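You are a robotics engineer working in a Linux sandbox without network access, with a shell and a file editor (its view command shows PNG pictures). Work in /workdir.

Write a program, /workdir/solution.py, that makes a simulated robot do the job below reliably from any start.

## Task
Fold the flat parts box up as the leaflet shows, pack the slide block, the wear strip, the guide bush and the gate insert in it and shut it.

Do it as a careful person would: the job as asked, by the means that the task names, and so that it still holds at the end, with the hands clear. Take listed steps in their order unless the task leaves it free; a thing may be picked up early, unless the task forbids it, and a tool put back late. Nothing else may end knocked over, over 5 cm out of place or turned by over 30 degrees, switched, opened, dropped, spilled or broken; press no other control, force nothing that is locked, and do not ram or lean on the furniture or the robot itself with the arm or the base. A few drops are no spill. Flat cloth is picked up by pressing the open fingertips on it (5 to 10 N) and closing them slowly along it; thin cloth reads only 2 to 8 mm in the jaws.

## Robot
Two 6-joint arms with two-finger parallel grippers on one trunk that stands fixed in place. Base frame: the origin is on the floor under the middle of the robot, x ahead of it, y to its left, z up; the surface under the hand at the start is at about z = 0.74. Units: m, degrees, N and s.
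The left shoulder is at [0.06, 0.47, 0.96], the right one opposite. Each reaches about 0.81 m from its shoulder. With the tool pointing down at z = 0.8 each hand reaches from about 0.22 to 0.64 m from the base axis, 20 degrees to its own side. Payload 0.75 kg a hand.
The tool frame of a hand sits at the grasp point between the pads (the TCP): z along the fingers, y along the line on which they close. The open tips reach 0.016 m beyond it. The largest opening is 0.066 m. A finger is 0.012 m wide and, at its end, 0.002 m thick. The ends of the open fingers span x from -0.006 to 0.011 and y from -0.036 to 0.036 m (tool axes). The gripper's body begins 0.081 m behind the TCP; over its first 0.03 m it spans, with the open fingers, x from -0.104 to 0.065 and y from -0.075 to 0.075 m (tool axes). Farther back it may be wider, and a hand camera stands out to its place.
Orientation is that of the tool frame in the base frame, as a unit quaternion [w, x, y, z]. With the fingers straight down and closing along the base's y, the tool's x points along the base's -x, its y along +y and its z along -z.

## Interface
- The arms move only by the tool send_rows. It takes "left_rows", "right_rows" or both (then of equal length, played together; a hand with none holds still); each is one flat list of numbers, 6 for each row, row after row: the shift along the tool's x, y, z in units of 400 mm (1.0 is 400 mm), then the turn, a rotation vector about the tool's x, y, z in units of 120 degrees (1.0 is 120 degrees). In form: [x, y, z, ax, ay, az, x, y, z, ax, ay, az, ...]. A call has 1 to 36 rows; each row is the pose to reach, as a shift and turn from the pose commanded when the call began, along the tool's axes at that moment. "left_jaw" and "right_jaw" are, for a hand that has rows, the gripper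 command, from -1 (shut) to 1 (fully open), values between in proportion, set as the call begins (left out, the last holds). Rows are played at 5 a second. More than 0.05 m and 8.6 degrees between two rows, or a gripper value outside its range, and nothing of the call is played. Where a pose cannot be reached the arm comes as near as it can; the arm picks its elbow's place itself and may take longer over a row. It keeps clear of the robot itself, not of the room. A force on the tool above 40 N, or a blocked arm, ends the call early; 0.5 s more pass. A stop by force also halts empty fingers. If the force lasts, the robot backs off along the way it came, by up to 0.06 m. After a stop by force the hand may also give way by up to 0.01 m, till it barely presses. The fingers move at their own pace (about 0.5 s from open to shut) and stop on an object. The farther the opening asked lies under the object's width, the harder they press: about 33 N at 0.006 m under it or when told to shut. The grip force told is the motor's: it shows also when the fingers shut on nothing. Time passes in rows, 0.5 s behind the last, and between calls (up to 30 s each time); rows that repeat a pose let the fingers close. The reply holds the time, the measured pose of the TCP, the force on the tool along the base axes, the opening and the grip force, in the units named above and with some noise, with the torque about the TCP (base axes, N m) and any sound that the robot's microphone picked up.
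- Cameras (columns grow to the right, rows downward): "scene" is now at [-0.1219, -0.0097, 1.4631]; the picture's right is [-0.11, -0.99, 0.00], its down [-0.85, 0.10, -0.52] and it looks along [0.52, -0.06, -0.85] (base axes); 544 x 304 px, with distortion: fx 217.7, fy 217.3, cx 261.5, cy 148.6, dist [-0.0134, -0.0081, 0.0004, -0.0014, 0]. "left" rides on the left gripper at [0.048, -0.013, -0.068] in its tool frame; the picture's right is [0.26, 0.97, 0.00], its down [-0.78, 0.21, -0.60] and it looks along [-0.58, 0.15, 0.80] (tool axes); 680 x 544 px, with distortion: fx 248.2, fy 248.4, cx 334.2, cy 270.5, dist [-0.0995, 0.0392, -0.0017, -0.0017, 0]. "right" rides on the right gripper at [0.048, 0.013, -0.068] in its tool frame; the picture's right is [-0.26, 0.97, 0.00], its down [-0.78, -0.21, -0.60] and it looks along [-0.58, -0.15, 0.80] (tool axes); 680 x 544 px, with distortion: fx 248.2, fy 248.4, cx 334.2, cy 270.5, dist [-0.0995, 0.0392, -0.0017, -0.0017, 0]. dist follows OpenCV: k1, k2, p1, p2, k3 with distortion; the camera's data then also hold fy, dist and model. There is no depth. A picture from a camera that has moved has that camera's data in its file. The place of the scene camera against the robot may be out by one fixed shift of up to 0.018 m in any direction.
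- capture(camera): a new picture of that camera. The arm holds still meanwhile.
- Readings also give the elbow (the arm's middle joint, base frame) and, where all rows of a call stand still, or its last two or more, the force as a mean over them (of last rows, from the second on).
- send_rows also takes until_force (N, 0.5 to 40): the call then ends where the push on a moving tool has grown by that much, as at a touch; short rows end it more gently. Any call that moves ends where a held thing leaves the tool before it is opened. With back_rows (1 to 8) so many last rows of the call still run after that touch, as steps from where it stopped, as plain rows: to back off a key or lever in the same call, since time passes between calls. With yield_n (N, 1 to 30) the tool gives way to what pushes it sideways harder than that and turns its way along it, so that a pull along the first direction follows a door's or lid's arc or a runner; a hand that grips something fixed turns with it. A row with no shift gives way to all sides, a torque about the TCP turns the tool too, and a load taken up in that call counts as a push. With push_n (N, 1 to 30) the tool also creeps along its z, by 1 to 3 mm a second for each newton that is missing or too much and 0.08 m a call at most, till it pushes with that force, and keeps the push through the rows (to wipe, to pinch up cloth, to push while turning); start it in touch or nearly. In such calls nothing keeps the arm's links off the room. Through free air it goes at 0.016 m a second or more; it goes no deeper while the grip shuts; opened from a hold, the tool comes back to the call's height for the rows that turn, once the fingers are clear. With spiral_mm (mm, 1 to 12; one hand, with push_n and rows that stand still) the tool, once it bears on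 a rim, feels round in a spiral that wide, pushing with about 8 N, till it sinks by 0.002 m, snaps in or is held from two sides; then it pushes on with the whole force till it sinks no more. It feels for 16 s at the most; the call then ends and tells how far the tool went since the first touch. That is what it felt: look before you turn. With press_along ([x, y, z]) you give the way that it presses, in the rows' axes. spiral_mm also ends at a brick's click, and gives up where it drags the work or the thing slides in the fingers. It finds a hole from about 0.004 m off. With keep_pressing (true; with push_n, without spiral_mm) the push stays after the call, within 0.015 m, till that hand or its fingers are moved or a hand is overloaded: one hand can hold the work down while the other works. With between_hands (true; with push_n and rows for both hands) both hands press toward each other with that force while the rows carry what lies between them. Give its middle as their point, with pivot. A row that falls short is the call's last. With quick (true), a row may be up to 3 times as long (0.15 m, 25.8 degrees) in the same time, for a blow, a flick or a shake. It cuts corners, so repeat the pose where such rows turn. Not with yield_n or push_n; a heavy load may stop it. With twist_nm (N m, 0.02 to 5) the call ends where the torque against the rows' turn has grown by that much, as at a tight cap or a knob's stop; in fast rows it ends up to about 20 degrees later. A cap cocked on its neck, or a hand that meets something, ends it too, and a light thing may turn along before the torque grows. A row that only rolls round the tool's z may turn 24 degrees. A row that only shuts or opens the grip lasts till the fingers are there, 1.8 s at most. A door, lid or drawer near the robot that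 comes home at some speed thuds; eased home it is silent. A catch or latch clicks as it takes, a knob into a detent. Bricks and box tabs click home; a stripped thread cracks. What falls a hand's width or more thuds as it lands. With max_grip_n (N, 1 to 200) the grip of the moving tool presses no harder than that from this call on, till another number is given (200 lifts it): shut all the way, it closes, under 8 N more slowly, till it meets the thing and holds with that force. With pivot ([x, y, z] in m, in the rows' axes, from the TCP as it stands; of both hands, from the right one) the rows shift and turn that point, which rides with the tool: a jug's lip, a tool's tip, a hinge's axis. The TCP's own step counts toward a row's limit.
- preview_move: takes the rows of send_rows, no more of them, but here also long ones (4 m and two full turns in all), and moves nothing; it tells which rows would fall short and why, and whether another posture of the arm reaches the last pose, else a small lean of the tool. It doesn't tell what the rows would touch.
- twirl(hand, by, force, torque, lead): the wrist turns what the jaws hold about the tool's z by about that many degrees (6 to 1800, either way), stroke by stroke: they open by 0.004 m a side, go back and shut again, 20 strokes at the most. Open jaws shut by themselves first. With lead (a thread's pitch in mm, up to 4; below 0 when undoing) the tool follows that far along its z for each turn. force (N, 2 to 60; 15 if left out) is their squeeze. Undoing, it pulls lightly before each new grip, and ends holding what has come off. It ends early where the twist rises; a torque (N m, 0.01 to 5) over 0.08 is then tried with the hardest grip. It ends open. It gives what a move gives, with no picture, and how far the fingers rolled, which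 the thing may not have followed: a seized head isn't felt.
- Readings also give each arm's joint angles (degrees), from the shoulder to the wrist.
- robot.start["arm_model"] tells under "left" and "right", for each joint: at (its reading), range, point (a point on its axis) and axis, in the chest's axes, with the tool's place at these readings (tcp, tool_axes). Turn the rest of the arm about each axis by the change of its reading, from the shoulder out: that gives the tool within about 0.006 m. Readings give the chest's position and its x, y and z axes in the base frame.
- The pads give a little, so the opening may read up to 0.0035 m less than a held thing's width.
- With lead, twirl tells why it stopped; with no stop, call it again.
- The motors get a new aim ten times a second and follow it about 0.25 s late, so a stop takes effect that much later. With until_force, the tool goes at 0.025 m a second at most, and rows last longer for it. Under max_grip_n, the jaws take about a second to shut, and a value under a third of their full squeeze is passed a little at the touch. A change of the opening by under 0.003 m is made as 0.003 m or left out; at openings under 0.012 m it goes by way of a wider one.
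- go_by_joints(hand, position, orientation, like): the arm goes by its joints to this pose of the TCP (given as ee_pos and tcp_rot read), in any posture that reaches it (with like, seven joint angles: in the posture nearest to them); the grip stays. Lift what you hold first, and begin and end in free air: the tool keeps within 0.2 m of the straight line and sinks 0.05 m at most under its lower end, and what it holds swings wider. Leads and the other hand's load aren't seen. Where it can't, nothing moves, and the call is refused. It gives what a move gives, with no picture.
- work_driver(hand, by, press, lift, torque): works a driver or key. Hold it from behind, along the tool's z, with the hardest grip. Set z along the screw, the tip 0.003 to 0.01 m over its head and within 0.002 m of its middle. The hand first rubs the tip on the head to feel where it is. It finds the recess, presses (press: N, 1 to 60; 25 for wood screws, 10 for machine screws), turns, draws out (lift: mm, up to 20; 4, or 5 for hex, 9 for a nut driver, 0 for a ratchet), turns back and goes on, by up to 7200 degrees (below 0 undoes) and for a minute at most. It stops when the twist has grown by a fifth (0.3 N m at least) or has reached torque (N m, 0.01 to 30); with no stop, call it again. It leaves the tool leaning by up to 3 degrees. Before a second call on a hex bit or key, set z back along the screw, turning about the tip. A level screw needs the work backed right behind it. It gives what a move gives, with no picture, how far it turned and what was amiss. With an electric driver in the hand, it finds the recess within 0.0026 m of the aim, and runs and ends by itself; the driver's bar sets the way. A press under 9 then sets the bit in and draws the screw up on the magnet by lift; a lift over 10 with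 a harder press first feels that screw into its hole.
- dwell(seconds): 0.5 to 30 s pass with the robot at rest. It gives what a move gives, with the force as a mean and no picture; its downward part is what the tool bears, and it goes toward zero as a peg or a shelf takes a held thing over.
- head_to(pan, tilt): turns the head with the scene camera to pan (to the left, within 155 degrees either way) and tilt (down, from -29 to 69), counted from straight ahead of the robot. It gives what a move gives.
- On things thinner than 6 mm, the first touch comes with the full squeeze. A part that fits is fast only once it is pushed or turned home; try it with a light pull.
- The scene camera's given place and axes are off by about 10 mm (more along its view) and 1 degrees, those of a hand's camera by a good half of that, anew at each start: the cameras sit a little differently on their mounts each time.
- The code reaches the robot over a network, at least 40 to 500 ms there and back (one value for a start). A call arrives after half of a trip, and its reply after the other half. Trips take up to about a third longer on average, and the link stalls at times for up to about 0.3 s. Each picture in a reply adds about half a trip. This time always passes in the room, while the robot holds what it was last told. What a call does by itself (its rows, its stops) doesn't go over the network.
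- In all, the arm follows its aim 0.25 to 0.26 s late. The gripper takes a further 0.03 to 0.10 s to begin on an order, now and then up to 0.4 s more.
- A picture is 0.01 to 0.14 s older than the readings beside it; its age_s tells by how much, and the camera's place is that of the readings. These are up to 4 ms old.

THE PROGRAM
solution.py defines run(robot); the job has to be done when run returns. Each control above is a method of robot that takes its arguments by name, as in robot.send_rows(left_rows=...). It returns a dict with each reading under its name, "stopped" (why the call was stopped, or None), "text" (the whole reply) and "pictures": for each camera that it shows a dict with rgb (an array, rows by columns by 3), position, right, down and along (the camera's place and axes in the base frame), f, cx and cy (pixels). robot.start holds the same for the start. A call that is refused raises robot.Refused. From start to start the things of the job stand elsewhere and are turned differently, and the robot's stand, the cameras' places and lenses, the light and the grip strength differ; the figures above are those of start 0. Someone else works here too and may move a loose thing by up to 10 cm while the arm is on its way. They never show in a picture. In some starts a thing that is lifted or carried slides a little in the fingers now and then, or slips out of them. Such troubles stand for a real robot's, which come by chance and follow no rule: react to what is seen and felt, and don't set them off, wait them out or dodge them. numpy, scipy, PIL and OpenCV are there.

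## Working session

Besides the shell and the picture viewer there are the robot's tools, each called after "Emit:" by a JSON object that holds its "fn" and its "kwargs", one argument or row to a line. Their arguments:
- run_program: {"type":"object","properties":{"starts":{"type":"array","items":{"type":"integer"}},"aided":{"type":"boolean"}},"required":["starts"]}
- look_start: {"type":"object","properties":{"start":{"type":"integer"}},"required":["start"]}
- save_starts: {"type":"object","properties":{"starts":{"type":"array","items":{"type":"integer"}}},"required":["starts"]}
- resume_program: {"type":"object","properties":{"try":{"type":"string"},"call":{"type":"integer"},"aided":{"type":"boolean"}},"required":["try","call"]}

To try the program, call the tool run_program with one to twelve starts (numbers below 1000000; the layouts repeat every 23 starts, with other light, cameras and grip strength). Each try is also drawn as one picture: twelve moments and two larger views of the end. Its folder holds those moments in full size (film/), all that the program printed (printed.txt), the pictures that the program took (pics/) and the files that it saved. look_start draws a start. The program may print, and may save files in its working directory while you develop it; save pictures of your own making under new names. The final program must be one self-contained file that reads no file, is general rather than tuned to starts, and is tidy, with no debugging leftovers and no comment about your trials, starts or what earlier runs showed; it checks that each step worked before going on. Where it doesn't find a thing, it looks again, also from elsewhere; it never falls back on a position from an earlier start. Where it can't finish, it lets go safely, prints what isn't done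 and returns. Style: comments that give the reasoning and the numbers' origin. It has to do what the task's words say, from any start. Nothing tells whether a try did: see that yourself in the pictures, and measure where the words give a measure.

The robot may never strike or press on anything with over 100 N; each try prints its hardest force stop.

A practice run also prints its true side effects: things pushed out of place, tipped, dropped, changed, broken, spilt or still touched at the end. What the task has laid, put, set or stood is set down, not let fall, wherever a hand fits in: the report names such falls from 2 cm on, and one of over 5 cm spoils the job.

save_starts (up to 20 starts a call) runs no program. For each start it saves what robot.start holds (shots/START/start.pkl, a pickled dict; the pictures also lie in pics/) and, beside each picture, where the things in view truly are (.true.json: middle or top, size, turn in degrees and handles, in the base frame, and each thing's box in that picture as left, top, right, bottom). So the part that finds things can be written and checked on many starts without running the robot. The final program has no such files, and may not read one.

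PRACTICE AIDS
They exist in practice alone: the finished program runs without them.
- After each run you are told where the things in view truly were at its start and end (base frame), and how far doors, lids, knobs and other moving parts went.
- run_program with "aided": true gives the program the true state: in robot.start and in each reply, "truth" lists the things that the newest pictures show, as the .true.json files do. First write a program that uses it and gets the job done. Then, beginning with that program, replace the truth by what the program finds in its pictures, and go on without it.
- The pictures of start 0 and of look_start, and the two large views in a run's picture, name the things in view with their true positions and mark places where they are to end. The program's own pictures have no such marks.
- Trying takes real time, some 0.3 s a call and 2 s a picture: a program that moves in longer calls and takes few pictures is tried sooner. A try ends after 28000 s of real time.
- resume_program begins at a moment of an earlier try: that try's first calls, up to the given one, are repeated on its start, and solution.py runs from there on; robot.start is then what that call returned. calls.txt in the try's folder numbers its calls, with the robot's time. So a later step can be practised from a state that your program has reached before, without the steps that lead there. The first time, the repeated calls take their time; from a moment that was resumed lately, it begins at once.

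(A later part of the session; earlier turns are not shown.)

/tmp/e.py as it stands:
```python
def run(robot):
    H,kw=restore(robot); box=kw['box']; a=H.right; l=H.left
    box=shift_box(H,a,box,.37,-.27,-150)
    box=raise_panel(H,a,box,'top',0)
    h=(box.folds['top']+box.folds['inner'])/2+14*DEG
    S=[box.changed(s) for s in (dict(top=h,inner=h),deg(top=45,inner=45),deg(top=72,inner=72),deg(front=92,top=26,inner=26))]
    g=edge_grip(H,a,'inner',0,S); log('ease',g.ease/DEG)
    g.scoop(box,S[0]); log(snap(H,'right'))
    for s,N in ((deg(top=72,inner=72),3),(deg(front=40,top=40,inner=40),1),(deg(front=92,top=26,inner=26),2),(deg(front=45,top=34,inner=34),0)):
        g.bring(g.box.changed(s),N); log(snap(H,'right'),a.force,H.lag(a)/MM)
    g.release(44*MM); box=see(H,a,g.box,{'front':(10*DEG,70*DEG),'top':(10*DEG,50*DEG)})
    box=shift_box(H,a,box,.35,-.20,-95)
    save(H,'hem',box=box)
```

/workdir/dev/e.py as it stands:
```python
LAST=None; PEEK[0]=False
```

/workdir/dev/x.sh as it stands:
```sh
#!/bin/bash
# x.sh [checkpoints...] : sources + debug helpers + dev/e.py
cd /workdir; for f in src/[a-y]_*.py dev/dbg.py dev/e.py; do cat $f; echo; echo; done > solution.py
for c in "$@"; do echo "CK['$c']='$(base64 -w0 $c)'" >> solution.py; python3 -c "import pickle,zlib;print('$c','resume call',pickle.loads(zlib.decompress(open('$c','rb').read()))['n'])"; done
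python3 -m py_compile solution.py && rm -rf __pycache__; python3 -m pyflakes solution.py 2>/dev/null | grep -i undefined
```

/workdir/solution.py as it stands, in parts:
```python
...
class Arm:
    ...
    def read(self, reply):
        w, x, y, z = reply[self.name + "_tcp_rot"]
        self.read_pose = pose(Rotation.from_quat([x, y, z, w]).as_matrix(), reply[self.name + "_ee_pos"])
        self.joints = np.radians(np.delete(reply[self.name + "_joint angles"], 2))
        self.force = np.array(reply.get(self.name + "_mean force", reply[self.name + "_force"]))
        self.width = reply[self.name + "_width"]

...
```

```bash
cd /workdir; cat > dev/lint.py <<'EOF'
import ast,builtins,re,symtable,sys
s=open('/workdir/solution.py').read(); t=symtable.symtable(s,'s','exec')
G={x.get_name() for x in t.get_symbols() if x.is_assigned() or x.is_imported() or x.is_namespace()}
def walk(t):
    for x in t.get_symbols():
        if x.is_global() and x.is_referenced() and x.get_name() not in G and not hasattr(builtins,x.get_name()): print('undefined',x.get_name(),'in',t.get_name())
        if t.get_type()=='function' and x.is_local() and not x.is_referenced() and x.get_name()[0] not in '_.' and not any(x.get_name() in [y.get_name() for y in c.get_symbols()] for c in t.get_children()) and x.get_name()!='self': print('unused local',x.get_name(),'in',t.get_name())
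    for c in t.get_children(): walk(c)
walk(t)
tree=ast.parse(s)
names=[n.name for n in ast.walk(tree) if isinstance(n,(ast.FunctionDef,ast.ClassDef))]+list(G)+[n.attr for n in ast.walk(tree) if isinstance(n,ast.Attribute) and isinstance(n.ctx,ast.Store)]
for n in sorted(set(names)):
    if len(re.findall(r'\b'+n+r'\b',s))<2 and not n.startswith('__'): print('unused',n)
EOF
python3 dev/lint.py; dev/x.sh
```

```text
unused local h in least_squares
unused local poses in rims
unused local name in prism
unused local creases in prism
unused local z in rim_points
unused local poses in predicted
unused local opening in hand_balls
unused local at in jacobian
unused local T in jacobian
unused local eye in shadows
unused local poses in shadows
unused local errors in misfits
unused local moved in misfits
unused local distance in overview
unused local panels in refine
unused local unsure in refine
unused local covariance in refine
unused local poses in misfits
unused local likeliest in follow
unused local start in likeliest
unused local trial in likeliest
unused local count in states
unused local press in lower
unused local tips in __init__
unused local inward in __init__
unused local press in bring
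unused local goal in flatten
unused local seat in merit
unused local lifted in grip
unused local box in upright_sides
unused local hands in holding_grip
unused local inward in holding_grip
unused local states in holding_grip
unused local push in play
unused local y in hook
unused local z in hook
unused local width in top_edges
unused local shares in top_edges
unused local x in circle
unused local diameter in circle
unused local box in floor_pin
unused local x in floor_pin
unused local hands in best_transfer
unused local obstacles in best_transfer
unused local directions in best_transfer
unused local leans in best_transfer
unused local opening in through
unused local more in through
unused local locked in look_over
unused local loose in look_over
unused local box in lambda
unused local box in grip
unused local states in holds
```

Emit:
{"fn": "run_program", "kwargs": {
  "starts": [93,96,97,99,100,101,102,103,105,107,108,112],
  "aided": true
}}

```text
start 93: the program ran to its end; ended at 1612 s after 1057 calls; force stops 2, the hardest at 45 N; side effects: none; picture: runs/081_start93/film.png
truly, at the start (base frame, m): flat parts box middle [0.305, -0.108, 0.741], turned -106.0 degrees; slide block middle [0.407, 0.195, 0.761], turned -115.0 degrees; flat parts box inside top [0.306, -0.109, 0.743], turned -106.0 degrees; wear strip middle [0.289, 0.149, 0.76], turned -115.0 degrees; guide bush middle [0.367, 0.112, 0.761], turned -115.0 degrees; gate insert middle [0.328, 0.232, 0.76], turned -115.0 degrees; grey kit board middle [0.34, 0.177, 0.746], turned -115.0 degrees; flat parts box front wall middle [0.212, -0.081, 0.741], turned to -0.0 degrees (shut 90.0, open 0.0); flat parts box left side middle [0.338, 0.003, 0.741], turned to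 0.0 degrees (shut 90.0, open 0.0); flat parts box left front ear middle [0.244, 0.03, 0.741], turned to -0.0 degrees (shut 90.0, open 0.0); flat parts box wall top middle [0.186, -0.073, 0.741], turned to -0.0 degrees (shut 90.0, open 0.0); flat parts box inner wall middle [0.159, -0.065, 0.741], turned to -0.0 degrees (shut 90.0, open 0.0); flat parts box back wall middle [0.397, -0.136, 0.741], turned to -0.0 degrees (shut 90.0, open 0.0); flat parts box left back ear middle [0.429, -0.024, 0.741], turned to 0.0 degrees (shut 90.0, open 0.0); flat parts box right side middle [0.272, -0.22, 0.741], turned to 0.0 degrees (shut 90.0, open 0.0); flat parts box right front ear middle [0.178, -0.192, 0.741], turned to -0.0 degrees (shut 90.0, open 0.0)
truly, at the end (base frame, m): flat parts box middle [0.329, -0.099, 0.741], turned -155.0 degrees; slide block middle [0.375, -0.109, 0.752], turned -64.0 degrees; flat parts box inside top [0.33, -0.1, 0.743], turned -155.0 degrees; wear strip middle [0.31, -0.138, 0.751], turned 116.0 degrees; guide bush middle [0.351, -0.06, 0.752], turned -90.0 degrees; gate insert middle [0.287, -0.09, 0.751], turned -65.0 degrees; grey kit board middle [0.34, 0.177, 0.746], turned -115.0 degrees; flat parts box right back ear middle [0.299, -0.188, 0.766], turned to 89.6 degrees (shut 90.0, open 0.0); flat parts box back wall middle [0.36, -0.165, 0.766], turned to 87.5 degrees (shut 90.0, open 0.0); flat parts box right lid wing middle [0.252, -0.139, 0.771], turned to 88.4 degrees (shut 90.0, open 0.0); flat parts box right side middle [0.246, -0.137, 0.766], turned to 89.3 degrees (shut 90.0, open 0.0); flat parts box lid middle [0.332, -0.105, 0.79], turned to 93.3 degrees (shut 90.0, open 0.0); blue t-shirt middle [0.543, -0.622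, 0.785], its own corners (two of the hem, then the upper outer ends) [[0.586, -0.523, 0.742], [0.567, -0.555, 0.741], [0.488, -0.516, 0.762], [0.518, -0.525, 0.744]], the middle of its top edge [0.521, -0.681, 0.818], 13% lying open; flat parts box left back ear middle [0.416, -0.134, 0.766], turned to 89.4 degrees (shut 90.0, open 0.0)
truly, parts that move: flat parts box front wall turns from 90 (shut) to 0 (open) degrees: -0 at the start, -1.1 to 90.7 on the way, 89.5 at the end; flat parts box left side turns from 90 (shut) to 0 (open) degrees: 0 at the start, 0 to 147.1 on the way, 89.8 at the end; flat parts box left front ear turns from 90 (shut) to 0 (open) degrees: -0 at the start, -22.4 to 158.9 on the way, 89.6 at the end; flat parts box wall top turns from 90 (shut) to 0 (open) degrees: -0 at the start, -0 to 83.5 on the way, 82.3 at the end; flat parts box inner wall turns from 90 (shut) to 0 (open) degrees: -0 at the start, -0.4 to 135.9 on the way, 97.8 at the end; flat parts box back wall turns from 90 (shut) to 0 (open) degrees: -0 at the start, -1.5 to 90.5 on the way, 87.5 at the end; flat parts box left back ear turns from 90 (shut) to 0 (open) degrees: 0 at the start, -22.6 to 160.7 on the way, 89.4 at the end; flat parts box right side turns from 90 (shut) to 0 (open) degrees: 0 at the start, -0.1 to 146.3 on the way, 89.3 at the end
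mishap: stopped in row 3 (right hand): the force on the tool passed its limit at 40 N (the readings are from after the stop); the commanded pose is now the measured one
mishap: stopped in row 1 (right hand): the force on the tool passed its limit at 45 N (the readings are from after the stop); the commanded pose is now the measured one
The box is folded, packed and shut.

start 96: the program ran to its end; ended at 1547 s after 1009 calls; force stops 0; side effects: none; picture: runs/081_start96/film.png
truly, at the start (base frame, m): flat parts box middle [0.297, -0.092, 0.741], turned -109.0 degrees; slide block middle [0.428, 0.096, 0.761], turned 103.0 degrees; flat parts box inside top [0.299, -0.092, 0.743], turned -109.0 degrees; wear strip middle [0.492, 0.205, 0.76], turned 103.0 degrees; guide bush middle [0.407, 0.185, 0.761], turned 103.0 degrees; gate insert middle [0.513, 0.116, 0.76], turned 103.0 degrees; grey kit board middle [0.469, 0.152, 0.746], turned 103.0 degrees; flat parts box front wall middle [0.206, -0.061, 0.741], turned to -0.0 degrees (shut 90.0, open 0.0); flat parts box wall top middle [0.179, -0.052, 0.741], turned to -0.0 degrees (shut 90.0, open 0.0); flat parts box left side middle [0.334, 0.018, 0.741], turned to 0.0 degrees (shut 90.0, open 0.0); flat parts box back wall middle [0.388, -0.122, 0.741], turned to -0.0 degrees (shut 90.0, open 0.0); flat parts box right side middle [0.26, -0.202, 0.741], turned to 0.0 degrees (shut 90.0, open 0.0); flat parts box inner wall middle [0.153, -0.043, 0.741], turned to -0.0 degrees (shut 90.0, open 0.0); flat parts box left front ear middle [0.242, 0.05, 0.741], turned to -0.0 degrees (shut 90.0, open 0.0); flat parts box right front ear middle [0.167, -0.17, 0.741], turned to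 -0.0 degrees (shut 90.0, open 0.0); flat parts box left back ear middle [0.425, -0.012, 0.741], turned to 0.0 degrees (shut 90.0, open 0.0)
truly, at the end (base frame, m): flat parts box middle [0.343, -0.151, 0.741], turned -162.0 degrees; slide block middle [0.385, -0.166, 0.752], turned 18.0 degrees; flat parts box inside top [0.344, -0.152, 0.743], turned -162.0 degrees; wear strip middle [0.321, -0.189, 0.751], turned 108.0 degrees; guide bush middle [0.37, -0.117, 0.752], turned -148.0 degrees; gate insert middle [0.303, -0.141, 0.751], turned 107.0 degrees; flat parts box right back ear middle [0.304, -0.236, 0.766], turned to 89.5 degrees (shut 90.0, open 0.0); flat parts box back wall middle [0.366, -0.22, 0.766], turned to 87.4 degrees (shut 90.0, open 0.0); flat parts box right lid wing middle [0.262, -0.182, 0.772], turned to 88.9 degrees (shut 90.0, open 0.0); flat parts box lid middle [0.346, -0.157, 0.79], turned to 92.9 degrees (shut 90.0, open 0.0); flat parts box right side middle [0.256, -0.179, 0.766], turned to 89.3 degrees (shut 90.0, open 0.0); flat parts box left back ear middle [0.426, -0.196, 0.766], turned to 89.4 degrees (shut 90.0, open 0.0); grey kit board middle [0.469, 0.151, 0.746], turned 103.0 degrees; blue t-shirt middle [0.543, -0.621, 0.786], its own corners (two of the hem, then the upper outer ends) [[0.586, -0.523, 0.742], [0.567, -0.555, 0.741], [0.504, -0.525, 0.77], [0.52, -0.525, 0.744]], the middle of its top edge [0.522, -0.68, 0.819], 12% lying open; flat parts box left lid wing middle [0.428, -0.127, 0.772], turned to 88.2 degrees (shut 90.0, open 0.0); flat parts box wall top middle [0.322, -0.086, 0.791], turned to 82.3 degrees (shut 90.0, open 0.0)
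truly, parts that move: flat parts box front wall turns from 90 (shut) to 0 (open) degrees: -0 at the start, -0.5 to 90.7 on the way, 89.5 at the end; flat parts box wall top turns from 90 (shut) to 0 (open) degrees: -0 at the start, -0 to 84.3 on the way, 82.3 at the end; flat parts box left side turns from 90 (shut) to 0 (open) degrees: 0 at the start, 0 to 146.1 on the way, 89.7 at the end; flat parts box back wall turns from 90 (shut) to 0 (open) degrees: -0 at the start, -1.3 to 90.5 on the way, 87.4 at the end; flat parts box right side turns from 90 (shut) to 0 (open) degrees: 0 at the start, 0 to 146.1 on the way, 89.3 at the end; flat parts box inner wall turns from 90 (shut) to 0 (open) degrees: -0 at the start, -0.3 to 137.3 on the way, 96.8 at the end; flat parts box left front ear turns from 90 (shut) to 0 (open) degrees: -0 at the start, -19.6 to 155.7 on the way, 89.6 at the end; flat parts box right front ear turns from 90 (shut) to 0 (open) degrees: -0 at the start, -18.7 to 156.3 on the way, 89.6 at the end
The box is folded, packed and shut.

start 97: the program ran to its end; ended at 1754 s after 1002 calls; force stops 2, the hardest at 40 N; side effects: none; picture: runs/081_start97/film.png
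truly, at the start (base frame, m): flat parts box middle [0.422, -0.258, 0.741], turned -113.0 degrees; slide block middle [0.325, 0.043, 0.761], turned 69.0 degrees; flat parts box inside top [0.424, -0.258, 0.743], turned -113.0 degrees; wear strip middle [0.439, 0.098, 0.76], turned 69.0 degrees; guide bush middle [0.357, 0.129, 0.761], turned 69.0 degrees; gate insert middle [0.406, 0.012, 0.76], turned 69.0 degrees; flat parts box front wall middle [0.334, -0.221, 0.741], turned to -0.0 degrees (shut 90.0, open 0.0); flat parts box wall top middle [0.308, -0.21, 0.741], turned to -0.0 degrees (shut 90.0, open 0.0); grey kit board middle [0.389, 0.066, 0.746], turned 69.0 degrees; flat parts box inner wall middle [0.283, -0.199, 0.741], turned to 0.0 degrees (shut 90.0, open 0.0); flat parts box left front ear middle [0.377, -0.113, 0.741], turned to -0.0 degrees (shut 90.0, open 0.0); flat parts box left side middle [0.467, -0.151, 0.741], turned to 0.0 degrees (shut 90.0, open 0.0); flat parts box right front ear middle [0.288, -0.327, 0.741], turned to -0.0 degrees (shut 90.0, open 0.0); flat parts box right side middle [0.378, -0.365, 0.741], turned to 0.0 degrees (shut 90.0, open 0.0); flat parts box back wall middle [0.511, -0.295, 0.741], turned to -0.0 degrees (shut 90.0, open 0.0); flat parts box left back ear middle [0.555, -0.188, 0.741], turned to 0.0 degrees (shut 90.0, open 0.0)
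truly, at the end (base frame, m): flat parts box middle [0.298, -0.136, 0.741], turned -169.0 degrees; slide block middle [0.337, -0.157, 0.752], turned -79.0 degrees; flat parts box inside top [0.298, -0.137, 0.743], turned -169.0 degrees; wear strip middle [0.268, -0.171, 0.751], turned -78.0 degrees; guide bush middle [0.326, -0.101, 0.752], turned 141.0 degrees; gate insert middle [0.257, -0.115, 0.751], turned 100.0 degrees; flat parts box back wall middle [0.311, -0.207, 0.766], turned to 87.4 degrees (shut 90.0, open 0.0); flat parts box right back ear middle [0.247, -0.215, 0.766], turned to 89.6 degrees (shut 90.0, open 0.0); flat parts box left back ear middle [0.373, -0.191, 0.766], turned to 89.6 degrees (shut 90.0, open 0.0); flat parts box lid middle [0.299, -0.143, 0.79], turned to 92.8 degrees (shut 90.0, open 0.0); flat parts box right lid wing middle [0.212, -0.156, 0.772], turned to 89.0 degrees (shut 90.0, open 0.0); flat parts box right side middle [0.207, -0.153, 0.766], turned to 89.3 degrees (shut 90.0, open 0.0); grey kit board middle [0.39, 0.067, 0.746], turned 70.0 degrees; flat parts box left lid wing middle [0.384, -0.124, 0.772], turned to 88.9 degrees (shut 90.0, open 0.0); flat parts box left side middle [0.388, -0.119, 0.766], turned to 89.3 degrees (shut 90.0, open 0.0); flat parts box wall top middle [0.285, -0.068, 0.791], turned to 79.9 degrees (shut 90.0, open 0.0)
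truly, parts that move: flat parts box front wall turns from 90 (shut) to 0 (open) degrees: -0 at the start, -0.2 to 90.7 on the way, 89.5 at the end; flat parts box wall top turns from 90 (shut) to 0 (open) degrees: -0 at the start, -1.3 to 81.3 on the way, 79.9 at the end; flat parts box inner wall turns from 90 (shut) to 0 (open) degrees: 0 at the start, -0.4 to 140.2 on the way, 99.1 at the end; flat parts box left front ear turns from 90 (shut) to 0 (open) degrees: -0 at the start, -21.9 to 159.8 on the way, 89.6 at the end; flat parts box left side turns from 90 (shut) to 0 (open) degrees: 0 at the start, 0 to 147.2 on the way, 89.3 at the end; flat parts box right front ear turns from 90 (shut) to 0 (open) degrees: -0 at the start, -24.5 to 157.3 on the way, 89.6 at the end; flat parts box right side turns from 90 (shut) to 0 (open) degrees: 0 at the start, 0 to 148.1 on the way, 89.3 at the end; flat parts box back wall turns from 90 (shut) to 0 (open) degrees: -0 at the start, -1.2 to 90.5 on the way, 87.4 at the end
pressing again: stopped in row 4 (right hand): the force on the tool passed its limit at 40 N (the readings are from after the stop); the commanded pose is now the measured one
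pressing again: stopped in row 3 (right hand): the force on the tool passed its limit at 40 N (the readings are from after the stop); the commanded pose is now the measured one
mishap: stopped in row 5 (right hand): the held thing left the tool; the commanded pose is now the measured one
mishap: the wear strip is not in the jaws
The box is folded, packed and shut.

start 99: the program ran to its end; ended at 1475 s after 862 calls; force stops 0; side effects: none; picture: runs/081_start99/film.png
truly, at the start (base frame, m): flat parts box middle [0.357, -0.249, 0.741], turned 162.0 degrees; slide block middle [0.431, 0.041, 0.761], turned 107.0 degrees; flat parts box inside top [0.357, -0.25, 0.743], turned 162.0 degrees; wear strip middle [0.486, 0.154, 0.76], turned 107.0 degrees; guide bush middle [0.403, 0.128, 0.761], turned 107.0 degrees; gate insert middle [0.514, 0.066, 0.76], turned 107.0 degrees; flat parts box right front ear middle [0.278, -0.12, 0.741], turned to -0.0 degrees (shut 90.0, open 0.0); flat parts box right side middle [0.247, -0.212, 0.741], turned to 0.0 degrees (shut 90.0, open 0.0); flat parts box front wall middle [0.388, -0.158, 0.741], turned to -0.0 degrees (shut 90.0, open 0.0); grey kit board middle [0.467, 0.099, 0.746], turned 107.0 degrees; flat parts box wall top middle [0.397, -0.131, 0.741], turned to -0.0 degrees (shut 90.0, open 0.0); flat parts box inner wall middle [0.405, -0.105, 0.741], turned to -0.0 degrees (shut 90.0, open 0.0); flat parts box right back ear middle [0.217, -0.303, 0.741], turned to 0.0 degrees (shut 90.0, open 0.0); flat parts box back wall middle [0.327, -0.34, 0.741], turned to -0.0 degrees (shut 90.0, open 0.0); flat parts box left front ear middle [0.498, -0.193, 0.741], turned to -0.0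 degrees (shut 90.0, open 0.0); flat parts box left side middle [0.467, -0.286, 0.741], turned to 0.0 degrees (shut 90.0, open 0.0)
truly, at the end (base frame, m): flat parts box middle [0.34, -0.157, 0.741], turned -160.0 degrees; slide block middle [0.383, -0.171, 0.752], turned -71.0 degrees; flat parts box inside top [0.341, -0.159, 0.743], turned -160.0 degrees; wear strip middle [0.318, -0.194, 0.751], turned 110.0 degrees; guide bush middle [0.365, -0.119, 0.752], turned -173.0 degrees; gate insert middle [0.298, -0.144, 0.751], turned 108.0 degrees; flat parts box right back ear middle [0.303, -0.243, 0.766], turned to 89.6 degrees (shut 90.0, open 0.0); flat parts box back wall middle [0.365, -0.225, 0.766], turned to 87.4 degrees (shut 90.0, open 0.0); flat parts box right lid wing middle [0.26, -0.19, 0.772], turned to 92.8 degrees (shut 90.0, open 0.0); flat parts box lid middle [0.342, -0.164, 0.79], turned to 92.7 degrees (shut 90.0, open 0.0); flat parts box right side middle [0.254, -0.188, 0.766], turned to 89.2 degrees (shut 90.0, open 0.0); flat parts box left back ear middle [0.424, -0.199, 0.766], turned to 89.6 degrees (shut 90.0, open 0.0); grey kit board middle [0.467, 0.099, 0.746], turned 107.0 degrees; flat parts box left lid wing middle [0.423, -0.132, 0.772], turned to 92.3 degrees (shut 90.0, open 0.0); flat parts box wall top middle [0.317, -0.092, 0.791], turned to 81.9 degrees (shut 90.0, open 0.0); flat parts box right front ear middle [0.258, -0.114, 0.766], turned to 89.6 degrees (shut 90.0, open 0.0)
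truly, parts that move: flat parts box right front ear turns from 90 (shut) to 0 (open) degrees: -0 at the start, -20.3 to 158.3 on the way, 89.6 at the end; flat parts box right side turns from 90 (shut) to 0 (open) degrees: 0 at the start, 0 to 146.9 on the way, 89.2 at the end; flat parts box front wall turns from 90 (shut) to 0 (open) degrees: -0 at the start, -1.6 to 90.7 on the way, 89.5 at the end; flat parts box wall top turns from 90 (shut) to 0 (open) degrees: -0 at the start, -0 to 83.5 on the way, 81.9 at the end; flat parts box inner wall turns from 90 (shut) to 0 (open) degrees: -0 at the start, -0.1 to 136.7 on the way, 97.2 at the end; flat parts box right back ear turns from 90 (shut) to 0 (open) degrees: 0 at the start, -20.5 to 158.7 on the way, 89.6 at the end; flat parts box back wall turns from 90 (shut) to 0 (open) degrees: -0 at the start, -1.3 to 90.5 on the way, 87.4 at the end; flat parts box left front ear turns from 90 (shut) to 0 (open) degrees: -0 at the start, -20.8 to 157.3 on the way, 89.6 at the end
The box is folded, packed and shut.

start 100: the program ran to its end; ended at 1658 s after 1048 calls; force stops 1, the hardest at 40 N; side effects: none; picture: runs/081_start100/film.png
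truly, at the start (base frame, m): flat parts box middle [0.445, -0.307, 0.741], turned -167.0 degrees; slide block middle [0.335, 0.089, 0.761], turned 17.0 degrees; flat parts box inside top [0.446, -0.308, 0.743], turned -167.0 degrees; wear strip middle [0.448, 0.032, 0.76], turned 17.0 degrees; guide bush middle [0.423, 0.115, 0.761], turned 17.0 degrees; gate insert middle [0.36, 0.006, 0.76], turned 17.0 degrees; grey kit board middle [0.393, 0.052, 0.746], turned 17.0 degrees; flat parts box right front ear middle [0.31, -0.238, 0.741], turned to -0.0 degrees (shut 90.0, open 0.0); flat parts box right side middle [0.332, -0.333, 0.741], turned to 0.0 degrees (shut 90.0, open 0.0); flat parts box front wall middle [0.423, -0.213, 0.741], turned to -0.0 degrees (shut 90.0, open 0.0); flat parts box wall top middle [0.417, -0.186, 0.741], turned to -0.0 degrees (shut 90.0, open 0.0); flat parts box inner wall middle [0.411, -0.159, 0.741], turned to -0.0 degrees (shut 90.0, open 0.0); flat parts box right back ear middle [0.354, -0.426, 0.741], turned to 0.0 degrees (shut 90.0, open 0.0); flat parts box back wall middle [0.467, -0.401, 0.741], turned to -0.0 degrees (shut 90.0, open 0.0); flat parts box left front ear middle [0.536, -0.186, 0.741], turned to -0.0 degrees (shut 90.0, open 0.0); flat parts box left side middle [0.558, -0.28, 0.741], turned to 0.0 degrees (shut 90.0, open 0.0)
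truly, at the end (base frame, m): flat parts box middle [0.345, -0.154, 0.741], turned -164.0 degrees; slide block middle [0.386, -0.169, 0.752], turned -74.0 degrees; flat parts box inside top [0.345, -0.156, 0.743], turned -164.0 degrees; wear strip middle [0.322, -0.186, 0.751], turned -74.0 degrees; guide bush middle [0.373, -0.121, 0.752], turned 92.0 degrees; gate insert middle [0.305, -0.138, 0.751], turned 16.0 degrees; flat parts box right back ear middle [0.302, -0.238, 0.766], turned to 89.6 degrees (shut 90.0, open 0.0); flat parts box back wall middle [0.365, -0.224, 0.766], turned to 87.4 degrees (shut 90.0, open 0.0); flat parts box lid middle [0.347, -0.161, 0.79], turned to 92.9 degrees (shut 90.0, open 0.0); flat parts box right lid wing middle [0.262, -0.182, 0.772], turned to 88.9 degrees (shut 90.0, open 0.0); flat parts box right side middle [0.257, -0.179, 0.766], turned to 89.3 degrees (shut 90.0, open 0.0); flat parts box wall top middle [0.326, -0.088, 0.791], turned to 80.6 degrees (shut 90.0, open 0.0); flat parts box left side middle [0.433, -0.129, 0.766], turned to 89.3 degrees (shut 90.0, open 0.0); flat parts box right front ear middle [0.266, -0.106, 0.766], turned to 89.6 degrees (shut 90.0, open 0.0); flat parts box lid flap middle [0.329, -0.096, 0.769], turned to 86.7 degrees (shut 90.0, open 0.0); flat parts box inner wall middle [0.327, -0.092, 0.767], turned to 98.5 degrees (shut 90.0, open 0.0)
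truly, parts that move: flat parts box right front ear turns from 90 (shut) to 0 (open) degrees: -0 at the start, -22.6 to 157.9 on the way, 89.6 at the end; flat parts box right side turns from 90 (shut) to 0 (open) degrees: 0 at the start, 0 to 147.4 on the way, 89.3 at the end; flat parts box front wall turns from 90 (shut) to 0 (open) degrees: -0 at the start, -0.3 to 90.7 on the way, 89.5 at the end; flat parts box wall top turns from 90 (shut) to 0 (open) degrees: -0 at the start, -0.2 to 82.6 on the way, 80.6 at the end; flat parts box inner wall turns from 90 (shut) to 0 (open) degrees: -0 at the start, -0.3 to 138.1 on the way, 98.5 at the end; flat parts box right back ear turns from 90 (shut) to 0 (open) degrees: 0 at the start, -22.8 to 157.8 on the way, 89.6 at the end; flat parts box back wall turns from 90 (shut) to 0 (open) degrees: -0 at the start, -1.4 to 90.5 on the way, 87.4 at the end; flat parts box left front ear turns from 90 (shut) to 0 (open) degrees: -0 at the start, -24.4 to 156.7 on the way, 89.6 at the end
mishap: stopped in row 3 (right hand): the force on the tool passed its limit at 40 N (the readings are from after the stop); the commanded pose is now the measured one
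The box is folded, packed and shut.

start 101: the program ran to its end; ended at 1406 s after 950 calls; force stops 1, the hardest at 45 N; side effects: none; picture: runs/081_start101/film.png
truly, at the start (base frame, m): flat parts box middle [0.322, -0.237, 0.741], turned -104.0 degrees; slide block middle [0.408, 0.134, 0.761], turned 5.0 degrees; flat parts box inside top [0.324, -0.237, 0.743], turned -104.0 degrees; wear strip middle [0.507, 0.056, 0.76], turned 5.0 degrees; guide bush middle [0.499, 0.143, 0.761], turned 5.0 degrees; gate insert middle [0.416, 0.047, 0.76], turned 5.0 degrees; grey kit board middle [0.457, 0.087, 0.746], turned 5.0 degrees; flat parts box left side middle [0.351, -0.124, 0.741], turned to 0.0 degrees (shut 90.0, open 0.0); flat parts box left front ear middle [0.257, -0.1, 0.741], turned to -0.0 degrees (shut 90.0, open 0.0); flat parts box front wall middle [0.229, -0.213, 0.741], turned to -0.0 degrees (shut 90.0, open 0.0); flat parts box left back ear middle [0.444, -0.148, 0.741], turned to 0.0 degrees (shut 90.0, open 0.0); flat parts box wall top middle [0.202, -0.206, 0.741], turned to -0.0 degrees (shut 90.0, open 0.0); flat parts box back wall middle [0.415, -0.261, 0.741], turned to -0.0 degrees (shut 90.0, open 0.0); flat parts box inner wall middle [0.175, -0.199, 0.741], turned to -0.0 degrees (shut 90.0, open 0.0); flat parts box right side middle [0.293, -0.349, 0.741], turned to 0.0 degrees (shut 90.0, open 0.0); flat parts box right front ear middle [0.199, -0.325, 0.741], turned to -0.0 degrees (shut 90.0, open 0.0)
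truly, at the end (base frame, m): flat parts box middle [0.329, -0.146, 0.741], turned -158.0 degrees; slide block middle [0.373, -0.157, 0.752], turned 113.0 degrees; flat parts box inside top [0.329, -0.147, 0.743], turned -158.0 degrees; wear strip middle [0.308, -0.184, 0.751], turned -69.0 degrees; guide bush middle [0.351, -0.107, 0.752], turned 57.0 degrees; gate insert middle [0.288, -0.135, 0.751], turned 23.0 degrees; flat parts box right back ear middle [0.295, -0.233, 0.766], turned to 89.6 degrees (shut 90.0, open 0.0); flat parts box back wall middle [0.356, -0.213, 0.766], turned to 87.4 degrees (shut 90.0, open 0.0); flat parts box right lid wing middle [0.249, -0.183, 0.771], turned to 88.7 degrees (shut 90.0, open 0.0); flat parts box lid middle [0.331, -0.152, 0.79], turned to 93.2 degrees (shut 90.0, open 0.0); flat parts box right side middle [0.244, -0.18, 0.766], turned to 89.3 degrees (shut 90.0, open 0.0); flat parts box left back ear middle [0.414, -0.185, 0.766], turned to 89.6 degrees (shut 90.0, open 0.0); flat parts box left lid wing middle [0.411, -0.117, 0.771], turned to 89.4 degrees (shut 90.0, open 0.0); flat parts box wall top middle [0.303, -0.082, 0.791], turned to 81.5 degrees (shut 90.0, open 0.0); grey kit board middle [0.457, 0.087, 0.746], turned 6.0 degrees; flat parts box right front ear middle [0.245, -0.106, 0.766], turned to 89.6 degrees (shut 90.0, open 0.0)
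truly, parts that move: flat parts box left side turns from 90 (shut) to 0 (open) degrees: 0 at the start, 0 to 143.7 on the way, 89.3 at the end; flat parts box left front ear turns from 90 (shut) to 0 (open) degrees: -0 at the start, -13.6 to 161 on the way, 89.6 at the end; flat parts box front wall turns from 90 (shut) to 0 (open) degrees: -0 at the start, -1.4 to 90.6 on the way, 89.5 at the end; flat parts box left back ear turns from 90 (shut) to 0 (open) degrees: 0 at the start, -13.7 to 155.4 on the way, 89.6 at the end; flat parts box wall top turns from 90 (shut) to 0 (open) degrees: -0 at the start, -0.1 to 81.9 on the way, 81.5 at the end; flat parts box back wall turns from 90 (shut) to 0 (open) degrees: -0 at the start, -1.3 to 90.5 on the way, 87.4 at the end; flat parts box inner wall turns from 90 (shut) to 0 (open) degrees: -0 at the start, -0.3 to 129.9 on the way, 97.6 at the end; flat parts box right side turns from 90 (shut) to 0 (open) degrees: 0 at the start, 0 to 147.5 on the way, 89.3 at the end
mishap: stopped in row 2 (right hand): the force on the tool passed its limit at 45 N (the readings are from after the stop); the commanded pose is now the measured one
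The box is folded, packed and shut.

start 102: the program ran to its end; ended at 1661 s after 912 calls; force stops 0; side effects: none; picture: runs/081_start102/film.png
truly, at the start (base frame, m): flat parts box middle [0.304, -0.189, 0.741], turned -120.0 degrees; slide block middle [0.443, 0.187, 0.761], turned -21.0 degrees; flat parts box inside top [0.305, -0.19, 0.743], turned -120.0 degrees; wear strip middle [0.498, 0.074, 0.76], turned -21.0 degrees; guide bush middle [0.529, 0.155, 0.761], turned -21.0 degrees; gate insert middle [0.412, 0.106, 0.76], turned -21.0 degrees; flat parts box left side middle [0.362, -0.088, 0.741], turned to 0.0 degrees (shut 90.0, open 0.0); flat parts box left front ear middle [0.277, -0.04, 0.741], turned to -0.0 degrees (shut 90.0, open 0.0); flat parts box front wall middle [0.22, -0.14, 0.741], turned to -0.0 degrees (shut 90.0, open 0.0); flat parts box left back ear middle [0.445, -0.136, 0.741], turned to 0.0 degrees (shut 90.0, open 0.0); flat parts box back wall middle [0.387, -0.237, 0.741], turned to -0.0 degrees (shut 90.0, open 0.0); flat parts box wall top middle [0.196, -0.127, 0.741], turned to -0.0 degrees (shut 90.0, open 0.0); flat parts box inner wall middle [0.173, -0.113, 0.741], turned to -0.0 degrees (shut 90.0, open 0.0); grey kit board middle [0.467, 0.123, 0.746], turned -21.0 degrees; flat parts box right side middle [0.245, -0.289, 0.741], turned to 0.0 degrees (shut 90.0, open 0.0); flat parts box left lid wing middle [0.521, -0.193, 0.741], turned to 0.0 degrees (shut 90.0, open 0.0)
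truly, at the end (base frame, m): flat parts box middle [0.33, -0.104, 0.741], turned -155.0 degrees; slide block middle [0.371, -0.113, 0.752], turned 115.0 degrees; flat parts box inside top [0.331, -0.106, 0.743], turned -155.0 degrees; wear strip middle [0.311, -0.141, 0.751], turned -65.0 degrees; guide bush middle [0.35, -0.063, 0.752], turned -56.0 degrees; gate insert middle [0.286, -0.093, 0.751], turned 24.0 degrees; flat parts box right back ear middle [0.301, -0.193, 0.766], turned to 89.4 degrees (shut 90.0, open 0.0); flat parts box back wall middle [0.361, -0.17, 0.766], turned to 87.4 degrees (shut 90.0, open 0.0); flat parts box right lid wing middle [0.253, -0.144, 0.771], turned to 89.9 degrees (shut 90.0, open 0.0); flat parts box right side middle [0.247, -0.142, 0.766], turned to 89.3 degrees (shut 90.0, open 0.0); flat parts box lid middle [0.333, -0.11, 0.79], turned to 93.0 degrees (shut 90.0, open 0.0); grey kit board middle [0.467, 0.122, 0.746], turned -21.0 degrees; flat parts box left back ear middle [0.417, -0.139, 0.766], turned to 89.4 degrees (shut 90.0, open 0.0)
truly, parts that move: flat parts box left side turns from 90 (shut) to 0 (open) degrees: 0 at the start, 0 to 146.4 on the way, 90.1 at the end; flat parts box left front ear turns from 90 (shut) to 0 (open) degrees: -0 at the start, -20.7 to 157.3 on the way, 89.6 at the end; flat parts box front wall turns from 90 (shut) to 0 (open) degrees: -0 at the start, -0.8 to 90.7 on the way, 89.5 at the end; flat parts box left back ear turns from 90 (shut) to 0 (open) degrees: 0 at the start, -20.8 to 160.9 on the way, 89.4 at the end; flat parts box back wall turns from 90 (shut) to 0 (open) degrees: -0 at the start, -1.3 to 90.5 on the way, 87.4 at the end; flat parts box wall top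 turns from 90 (shut) to 0 (open) degrees: -0 at the start, -0.9 to 80.9 on the way, 78.9 at the end; flat parts box inner wall turns from 90 (shut) to 0 (open) degrees: -0 at the start, -0.3 to 142.5 on the way, 100.1 at the end; flat parts box right side turns from 90 (shut) to 0 (open) degrees: 0 at the start, 0 to 146.9 on the way, 89.3 at the end
mishap: stopped in row 6 (left hand): the held thing left the tool; the commanded pose is now the measured one
The box is folded, packed and shut.

start 103: the program ran to its end; ended at 1775 s after 1104 calls; force stops 2, the hardest at 40 N; side effects: none; picture: runs/081_start103/film.png
truly, at the start (base frame, m): flat parts box middle [0.381, -0.136, 0.741], turned -107.0 degrees; slide block middle [0.448, 0.199, 0.761], turned 10.0 degrees; flat parts box inside top [0.383, -0.137, 0.743], turned -107.0 degrees; wear strip middle [0.553, 0.129, 0.76], turned 10.0 degrees; guide bush middle [0.538, 0.215, 0.761], turned 10.0 degrees; gate insert middle [0.462, 0.113, 0.76], turned 10.0 degrees; grey kit board middle [0.501, 0.155, 0.746], turned 10.0 degrees; flat parts box front wall middle [0.289, -0.109, 0.741], turned to -0.0 degrees (shut 90.0, open 0.0); flat parts box left front ear middle [0.321, 0.003, 0.741], turned to -0.0 degrees (shut 90.0, open 0.0); flat parts box wall top middle [0.263, -0.101, 0.741], turned to -0.0 degrees (shut 90.0, open 0.0); flat parts box left side middle [0.415, -0.025, 0.741], turned to 0.0 degrees (shut 90.0, open 0.0); flat parts box inner wall middle [0.236, -0.093, 0.741], turned to -0.0 degrees (shut 90.0, open 0.0); flat parts box back wall middle [0.474, -0.164, 0.741], turned to -0.0 degrees (shut 90.0, open 0.0); flat parts box right front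 ear middle [0.255, -0.22, 0.741], turned to -0.0 degrees (shut 90.0, open 0.0); flat parts box left back ear middle [0.506, -0.053, 0.741], turned to 0.0 degrees (shut 90.0, open 0.0); flat parts box right side middle [0.348, -0.248, 0.741], turned to 0.0 degrees (shut 90.0, open 0.0)
truly, at the end (base frame, m): flat parts box middle [0.316, -0.107, 0.741], turned -154.0 degrees; slide block middle [0.36, -0.115, 0.752], turned 115.0 degrees; flat parts box inside top [0.316, -0.109, 0.743], turned -154.0 degrees; wear strip middle [0.298, -0.149, 0.751], turned -63.0 degrees; guide bush middle [0.337, -0.068, 0.752], turned 88.0 degrees; gate insert middle [0.274, -0.1, 0.751], turned 27.0 degrees; flat parts box right back ear middle [0.288, -0.197, 0.766], turned to 89.7 degrees (shut 90.0, open 0.0); flat parts box back wall middle [0.348, -0.172, 0.766], turned to 87.4 degrees (shut 90.0, open 0.0); flat parts box right lid wing middle [0.24, -0.149, 0.772], turned to 93.2 degrees (shut 90.0, open 0.0); flat parts box right side middle [0.233, -0.147, 0.766], turned to 89.2 degrees (shut 90.0, open 0.0); flat parts box lid middle [0.319, -0.114, 0.79], turned to 92.5 degrees (shut 90.0, open 0.0); grey kit board middle [0.501, 0.155, 0.746], turned 10.0 degrees; flat parts box left back ear middle [0.403, -0.14, 0.766], turned to 89.7 degrees (shut 90.0, open 0.0)
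truly, parts that move: flat parts box front wall turns from 90 (shut) to 0 (open) degrees: -0 at the start, -1.4 to 90.7 on the way, 89.5 at the end; flat parts box left front ear turns from 90 (shut) to 0 (open) degrees: -0 at the start, -23 to 160 on the way, 89.6 at the end; flat parts box wall top turns from 90 (shut) to 0 (open) degrees: -0 at the start, -0 to 80.6 on the way, 78.5 at the end; flat parts box left side turns from 90 (shut) to 0 (open) degrees: 0 at the start, 0 to 147.7 on the way, 89.2 at the end; flat parts box inner wall turns from 90 (shut) to 0 (open) degrees: -0 at the start, -0.4 to 140.9 on the way, 100.5 at the end; flat parts box back wall turns from 90 (shut) to 0 (open) degrees: -0 at the start, -1.3 to 90.5 on the way, 87.4 at the end; flat parts box right front ear turns from 90 (shut) to 0 (open) degrees: -0 at the start, -20.8 to 156.4 on the way, 89.6 at the end; flat parts box left back ear turns from 90 (shut) to 0 (open) degrees: 0 at the start, -23.2 to 160.1 on the way, 89.7 at the end
pressing again: stopped in row 3 (right hand): the force on the tool passed its limit at 40 N (the readings are from after the stop); the commanded pose is now the measured one
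mishap: the slide block and its place are not both within reach
mishap: stopped in row 7 (left hand): the held thing left the tool; the commanded pose is now the measured one
mishap: a finger has come down on something beside the slide block
mishap: a finger has come down on something beside the slide block
letting go: stopped in row 1 (left hand): the force on the tool passed its limit at 40 N (the readings are from after the stop); the commanded pose is now the measured one
mishap: a finger has come down on something beside the slide block
mishap: a finger has come down on something beside the slide block
mishap: a finger has come down on something beside the slide block
mishap: a finger has come down on something beside the wear strip
mishap: a finger has come down on something beside the wear strip
mishap: a finger has come down on something beside the wear strip
mishap: a finger has come down on something beside the wear strip
mishap: the guide bush is not in the jaws
The box is folded, packed and shut.

start 105: the program ran to its end; ended at 1416 s after 870 calls; force stops 2, the hardest at 40 N; side effects: none; picture: runs/081_start105/film.png
truly, at the start (base frame, m): flat parts box middle [0.348, -0.2, 0.741], turned -130.0 degrees; slide block middle [0.484, 0.074, 0.761], turned -133.0 degrees; flat parts box inside top [0.349, -0.201, 0.743], turned -130.0 degrees; wear strip middle [0.357, 0.067, 0.76], turned -133.0 degrees; guide bush middle [0.421, 0.007, 0.761], turned -133.0 degrees; gate insert middle [0.42, 0.134, 0.76], turned -133.0 degrees; flat parts box back wall middle [0.422, -0.261, 0.741], turned to -0.0 degrees (shut 90.0, open 0.0); flat parts box right back ear middle [0.347, -0.35, 0.741], turned to 0.0 degrees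 (shut 90.0, open 0.0); flat parts box right side middle [0.273, -0.289, 0.741], turned to 0.0 degrees (shut 90.0, open 0.0); flat parts box lid middle [0.491, -0.32, 0.741], turned to 0.0 degrees (shut 90.0, open 0.0); flat parts box right lid wing middle [0.426, -0.403, 0.741], turned to 0.0 degrees (shut 90.0, open 0.0); flat parts box left back ear middle [0.496, -0.172, 0.741], turned to 0.0 degrees (shut 90.0, open 0.0); grey kit board middle [0.415, 0.077, 0.746], turned -133.0 degrees; flat parts box left side middle [0.423, -0.111, 0.741], turned to 0.0 degrees (shut 90.0, open 0.0); flat parts box front wall middle [0.274, -0.138, 0.741], turned to -0.0 degrees (shut 90.0, open 0.0); flat parts box left lid wing middle [0.562, -0.241, 0.741], turned to 0.0 degrees (shut 90.0, open 0.0)
truly, at the end (base frame, m): flat parts box middle [0.335, -0.153, 0.741], turned -161.0 degrees; slide block middle [0.377, -0.166, 0.752], turned 108.0 degrees; flat parts box inside top [0.335, -0.154, 0.743], turned -161.0 degrees; wear strip middle [0.31, -0.188, 0.751], turned 109.0 degrees; guide bush middle [0.36, -0.114, 0.752], turned 156.0 degrees; gate insert middle [0.295, -0.14, 0.751], turned -72.0 degrees; flat parts box right back ear middle [0.296, -0.238, 0.766], turned to 89.6 degrees (shut 90.0, open 0.0); flat parts box back wall middle [0.358, -0.222, 0.766], turned to 87.4 degrees (shut 90.0, open 0.0); flat parts box right lid wing middle [0.255, -0.185, 0.772], turned to 93.1 degrees (shut 90.0, open 0.0); flat parts box lid middle [0.337, -0.16, 0.79], turned to 92.7 degrees (shut 90.0, open 0.0); flat parts box right side middle [0.248, -0.183, 0.766], turned to 89.2 degrees (shut 90.0, open 0.0); flat parts box left back ear middle [0.418, -0.197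, 0.766], turned to 89.6 degrees (shut 90.0, open 0.0); grey kit board middle [0.415, 0.077, 0.746], turned -133.0 degrees; flat parts box left lid wing middle [0.419, -0.128, 0.772], turned to 88.9 degrees (shut 90.0, open 0.0); flat parts box wall top middle [0.312, -0.088, 0.791], turned to 80.0 degrees (shut 90.0, open 0.0); flat parts box right front ear middle [0.253, -0.108, 0.766], turned to 89.6 degrees (shut 90.0, open 0.0)
truly, parts that move: flat parts box back wall turns from 90 (shut) to 0 (open) degrees: -0 at the start, -1.5 to 90.5 on the way, 87.4 at the end; flat parts box right back ear turns from 90 (shut) to 0 (open) degrees: 0 at the start, -21.6 to 157.6 on the way, 89.6 at the end; flat parts box right side turns from 90 (shut) to 0 (open) degrees: 0 at the start, 0 to 147.4 on the way, 89.2 at the end; flat parts box lid turns from 90 (shut) to 0 (open) degrees: 0 at the start, -0.5 to 92.7 on the way, 92.7 at the end; flat parts box right lid wing turns from 90 (shut) to 0 (open) degrees: 0 at the start, 0 to 172 on the way, 93.1 at the end; flat parts box left back ear turns from 90 (shut) to 0 (open) degrees: 0 at the start, -21.7 to 157.1 on the way, 89.6 at the end; flat parts box left side turns from 90 (shut) to 0 (open) degrees: 0 at the start, 0 to 147 on the way, 89.2 at the end; flat parts box front wall turns from 90 (shut) to 0 (open) degrees: -0 at the start, -1.3 to 90.7 on the way, 89.5 at the end
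mishap: stopped in row 3 (right hand): the force on the tool passed its limit at 40 N (the readings are from after the stop); the commanded pose is now the measured one
pressing again: stopped in row 4 (right hand): the force on the tool passed its limit at 40 N (the readings are from after the stop); the commanded pose is now the measured one
The box is folded, packed and shut.

start 107: the program ran to its end; ended at 1914 s after 1039 calls; force stops 0; side effects: none; picture: runs/081_start107/film.png
truly, at the start (base frame, m): flat parts box middle [0.423, -0.075, 0.741], turned -166.0 degrees; slide block middle [0.492, 0.29, 0.761], turned -84.0 degrees; flat parts box inside top [0.423, -0.076, 0.743], turned -166.0 degrees; wear strip middle [0.415, 0.19, 0.76], turned -84.0 degrees; guide bush middle [0.502, 0.199, 0.761], turned -84.0 degrees; gate insert middle [0.405, 0.281, 0.76], turned -84.0 degrees; flat parts box right front ear middle [0.287, -0.008, 0.741], turned to -0.0 degrees (shut 90.0, open 0.0); flat parts box right side middle [0.31, -0.102, 0.741], turned to 0.0 degrees (shut 90.0, open 0.0); flat parts box front wall middle [0.4, 0.019, 0.741], turned to -0.0 degrees (shut 90.0, open 0.0); flat parts box wall top middle [0.393, 0.046, 0.741], turned to -0.0 degrees (shut 90.0, open 0.0); flat parts box inner wall middle [0.387, 0.072, 0.741], turned to -0.0 degrees (shut 90.0, open 0.0); flat parts box right back ear middle [0.333, -0.195, 0.741], turned to 0.0 degrees (shut 90.0, open 0.0); flat parts box back wall middle [0.445, -0.168, 0.741], turned to -0.0 degrees (shut 90.0, open 0.0); flat parts box left front ear middle [0.512, 0.047, 0.741], turned to -0.0 degrees (shut 90.0, open 0.0); grey kit board middle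 [0.445, 0.24, 0.746], turned -84.0 degrees; flat parts box left side middle [0.536, -0.047, 0.741], turned to 0.0 degrees (shut 90.0, open 0.0)
truly, at the end (base frame, m): flat parts box middle [0.337, -0.11, 0.741], turned -155.0 degrees; slide block middle [0.381, -0.121, 0.752], turned -65.0 degrees; flat parts box inside top [0.338, -0.111, 0.743], turned -155.0 degrees; wear strip middle [0.319, -0.151, 0.751], turned -64.0 degrees; guide bush middle [0.359, -0.072, 0.752], turned 1.0 degrees; gate insert middle [0.295, -0.1, 0.751], turned 25.0 degrees; grey kit board middle [0.445, 0.24, 0.746], turned -84.0 degrees; flat parts box right back ear middle [0.307, -0.199, 0.766], turned to 89.6 degrees (shut 90.0, open 0.0); flat parts box back wall middle [0.368, -0.176, 0.766], turned to 87.4 degrees (shut 90.0, open 0.0); blue t-shirt middle [0.543, -0.572, 0.785], its own corners (two of the hem, then the upper outer ends) [[0.586, -0.473, 0.742], [0.567, -0.505, 0.741], [0.495, -0.467, 0.766], [0.518, -0.475, 0.744]], the middle of its top edge [0.52, -0.634, 0.815], 13% lying open; flat parts box right lid wing middle [0.26, -0.15, 0.772], turned to 89.3 degrees (shut 90.0, open 0.0); flat parts box right side middle [0.254, -0.148, 0.766], turned to 89.2 degrees (shut 90.0, open 0.0); flat parts box lid middle [0.34, -0.116, 0.79], turned to 92.7 degrees (shut 90.0, open 0.0); flat parts box left back ear middle [0.424, -0.145, 0.766], turned to 89.6 degrees (shut 90.0, open 0.0)
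truly, parts that move: flat parts box right front ear turns from 90 (shut) to 0 (open) degrees: -0 at the start, -24.1 to 155.5 on the way, 89.6 at the end; flat parts box right side turns from 90 (shut) to 0 (open) degrees: 0 at the start, -0.1 to 148 on the way, 89.2 at the end; flat parts box front wall turns from 90 (shut) to 0 (open) degrees: -0 at the start, -1.2 to 90.7 on the way, 89.5 at the end; flat parts box wall top turns from 90 (shut) to 0 (open) degrees: -0 at the start, -0 to 81.2 on the way, 79.5 at the end; flat parts box inner wall turns from 90 (shut) to 0 (open) degrees: -0 at the start, -0.2 to 138.1 on the way, 99.6 at the end; flat parts box right back ear turns from 90 (shut) to 0 (open) degrees: 0 at the start, -24.2 to 156.9 on the way, 89.6 at the end; flat parts box back wall turns from 90 (shut) to 0 (open) degrees: -0 at the start, -1.6 to 90.5 on the way, 87.4 at the end; flat parts box left front ear turns from 90 (shut) to 0 (open) degrees: -0 at the start, -23.5 to 158.8 on the way, 89.6 at the end
mishap: a finger has come down on something beside the wear strip
mishap: stopped in row 5 (left hand): the held thing left the tool; the commanded pose is now the measured one
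The box is folded, packed and shut.

start 108: the program ran to its end; ended at 1575 s after 935 calls; force stops 2, the hardest at 40 N; side effects: none; picture: runs/081_start108/film.png
truly, at the start (base frame, m): flat parts box middle [0.489, -0.229, 0.741], turned 142.0 degrees; slide block middle [0.517, 0.026, 0.761], turned 160.0 degrees; flat parts box inside top [0.488, -0.23, 0.743], turned 142.0 degrees; wear strip middle [0.46, 0.139, 0.76], turned 160.0 degrees; guide bush middle [0.431, 0.058, 0.761], turned 160.0 degrees; gate insert middle [0.547, 0.108, 0.76], turned 160.0 degrees; flat parts box right back ear middle [0.338, -0.233, 0.741], turned to 0.0 degrees (shut 90.0, open 0.0); flat parts box right side middle [0.397, -0.157, 0.741], turned to 0.0 degrees (shut 90.0, open 0.0); grey kit board middle [0.492, 0.091, 0.746], turned 160.0 degrees; flat parts box back wall middle [0.43, -0.305, 0.741], turned to -0.0 degrees (shut 90.0, open 0.0); flat parts box right lid wing middle [0.289, -0.314, 0.741], turned to 0.0 degrees (shut 90.0, open 0.0); flat parts box right front ear middle [0.457, -0.081, 0.741], turned to -0.0 degrees (shut 90.0, open 0.0); flat parts box lid middle [0.374, -0.377, 0.741], turned to 0.0 degrees (shut 90.0, open 0.0); flat parts box front wall middle [0.548, -0.153, 0.741], turned to -0.0 degrees (shut 90.0, open 0.0); flat parts box wall top middle [0.565, -0.131, 0.741], turned to -0.0 degrees (shut 90.0, open 0.0); flat parts box left back ear middle [0.522, -0.375, 0.741], turned to 0.0 degrees (shut 90.0, open 0.0)
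truly, at the end (base frame, m): flat parts box middle [0.331, -0.11, 0.741], turned -154.0 degrees; slide block middle [0.374, -0.114, 0.752], turned 27.0 degrees; flat parts box inside top [0.331, -0.112, 0.743], turned -154.0 degrees; wear strip middle [0.311, -0.151, 0.751], turned 117.0 degrees; guide bush middle [0.352, -0.071, 0.752], turned -143.0 degrees; gate insert middle [0.288, -0.102, 0.751], turned 116.0 degrees; flat parts box right back ear middle [0.303, -0.2, 0.766], turned to 89.6 degrees (shut 90.0, open 0.0); flat parts box back wall middle [0.363, -0.176, 0.766], turned to 87.4 degrees (shut 90.0, open 0.0); flat parts box right lid wing middle [0.255, -0.152, 0.772], turned to 93.3 degrees (shut 90.0, open 0.0); flat parts box right side middle [0.248, -0.151, 0.766], turned to 89.2 degrees (shut 90.0, open 0.0); flat parts box lid middle [0.334, -0.117, 0.79], turned to 92.7 degrees (shut 90.0, open 0.0); flat parts box left back ear middle [0.418, -0.144, 0.766], turned to 89.6 degrees (shut 90.0, open 0.0); grey kit board middle [0.492, 0.092, 0.746], turned 161.0 degrees
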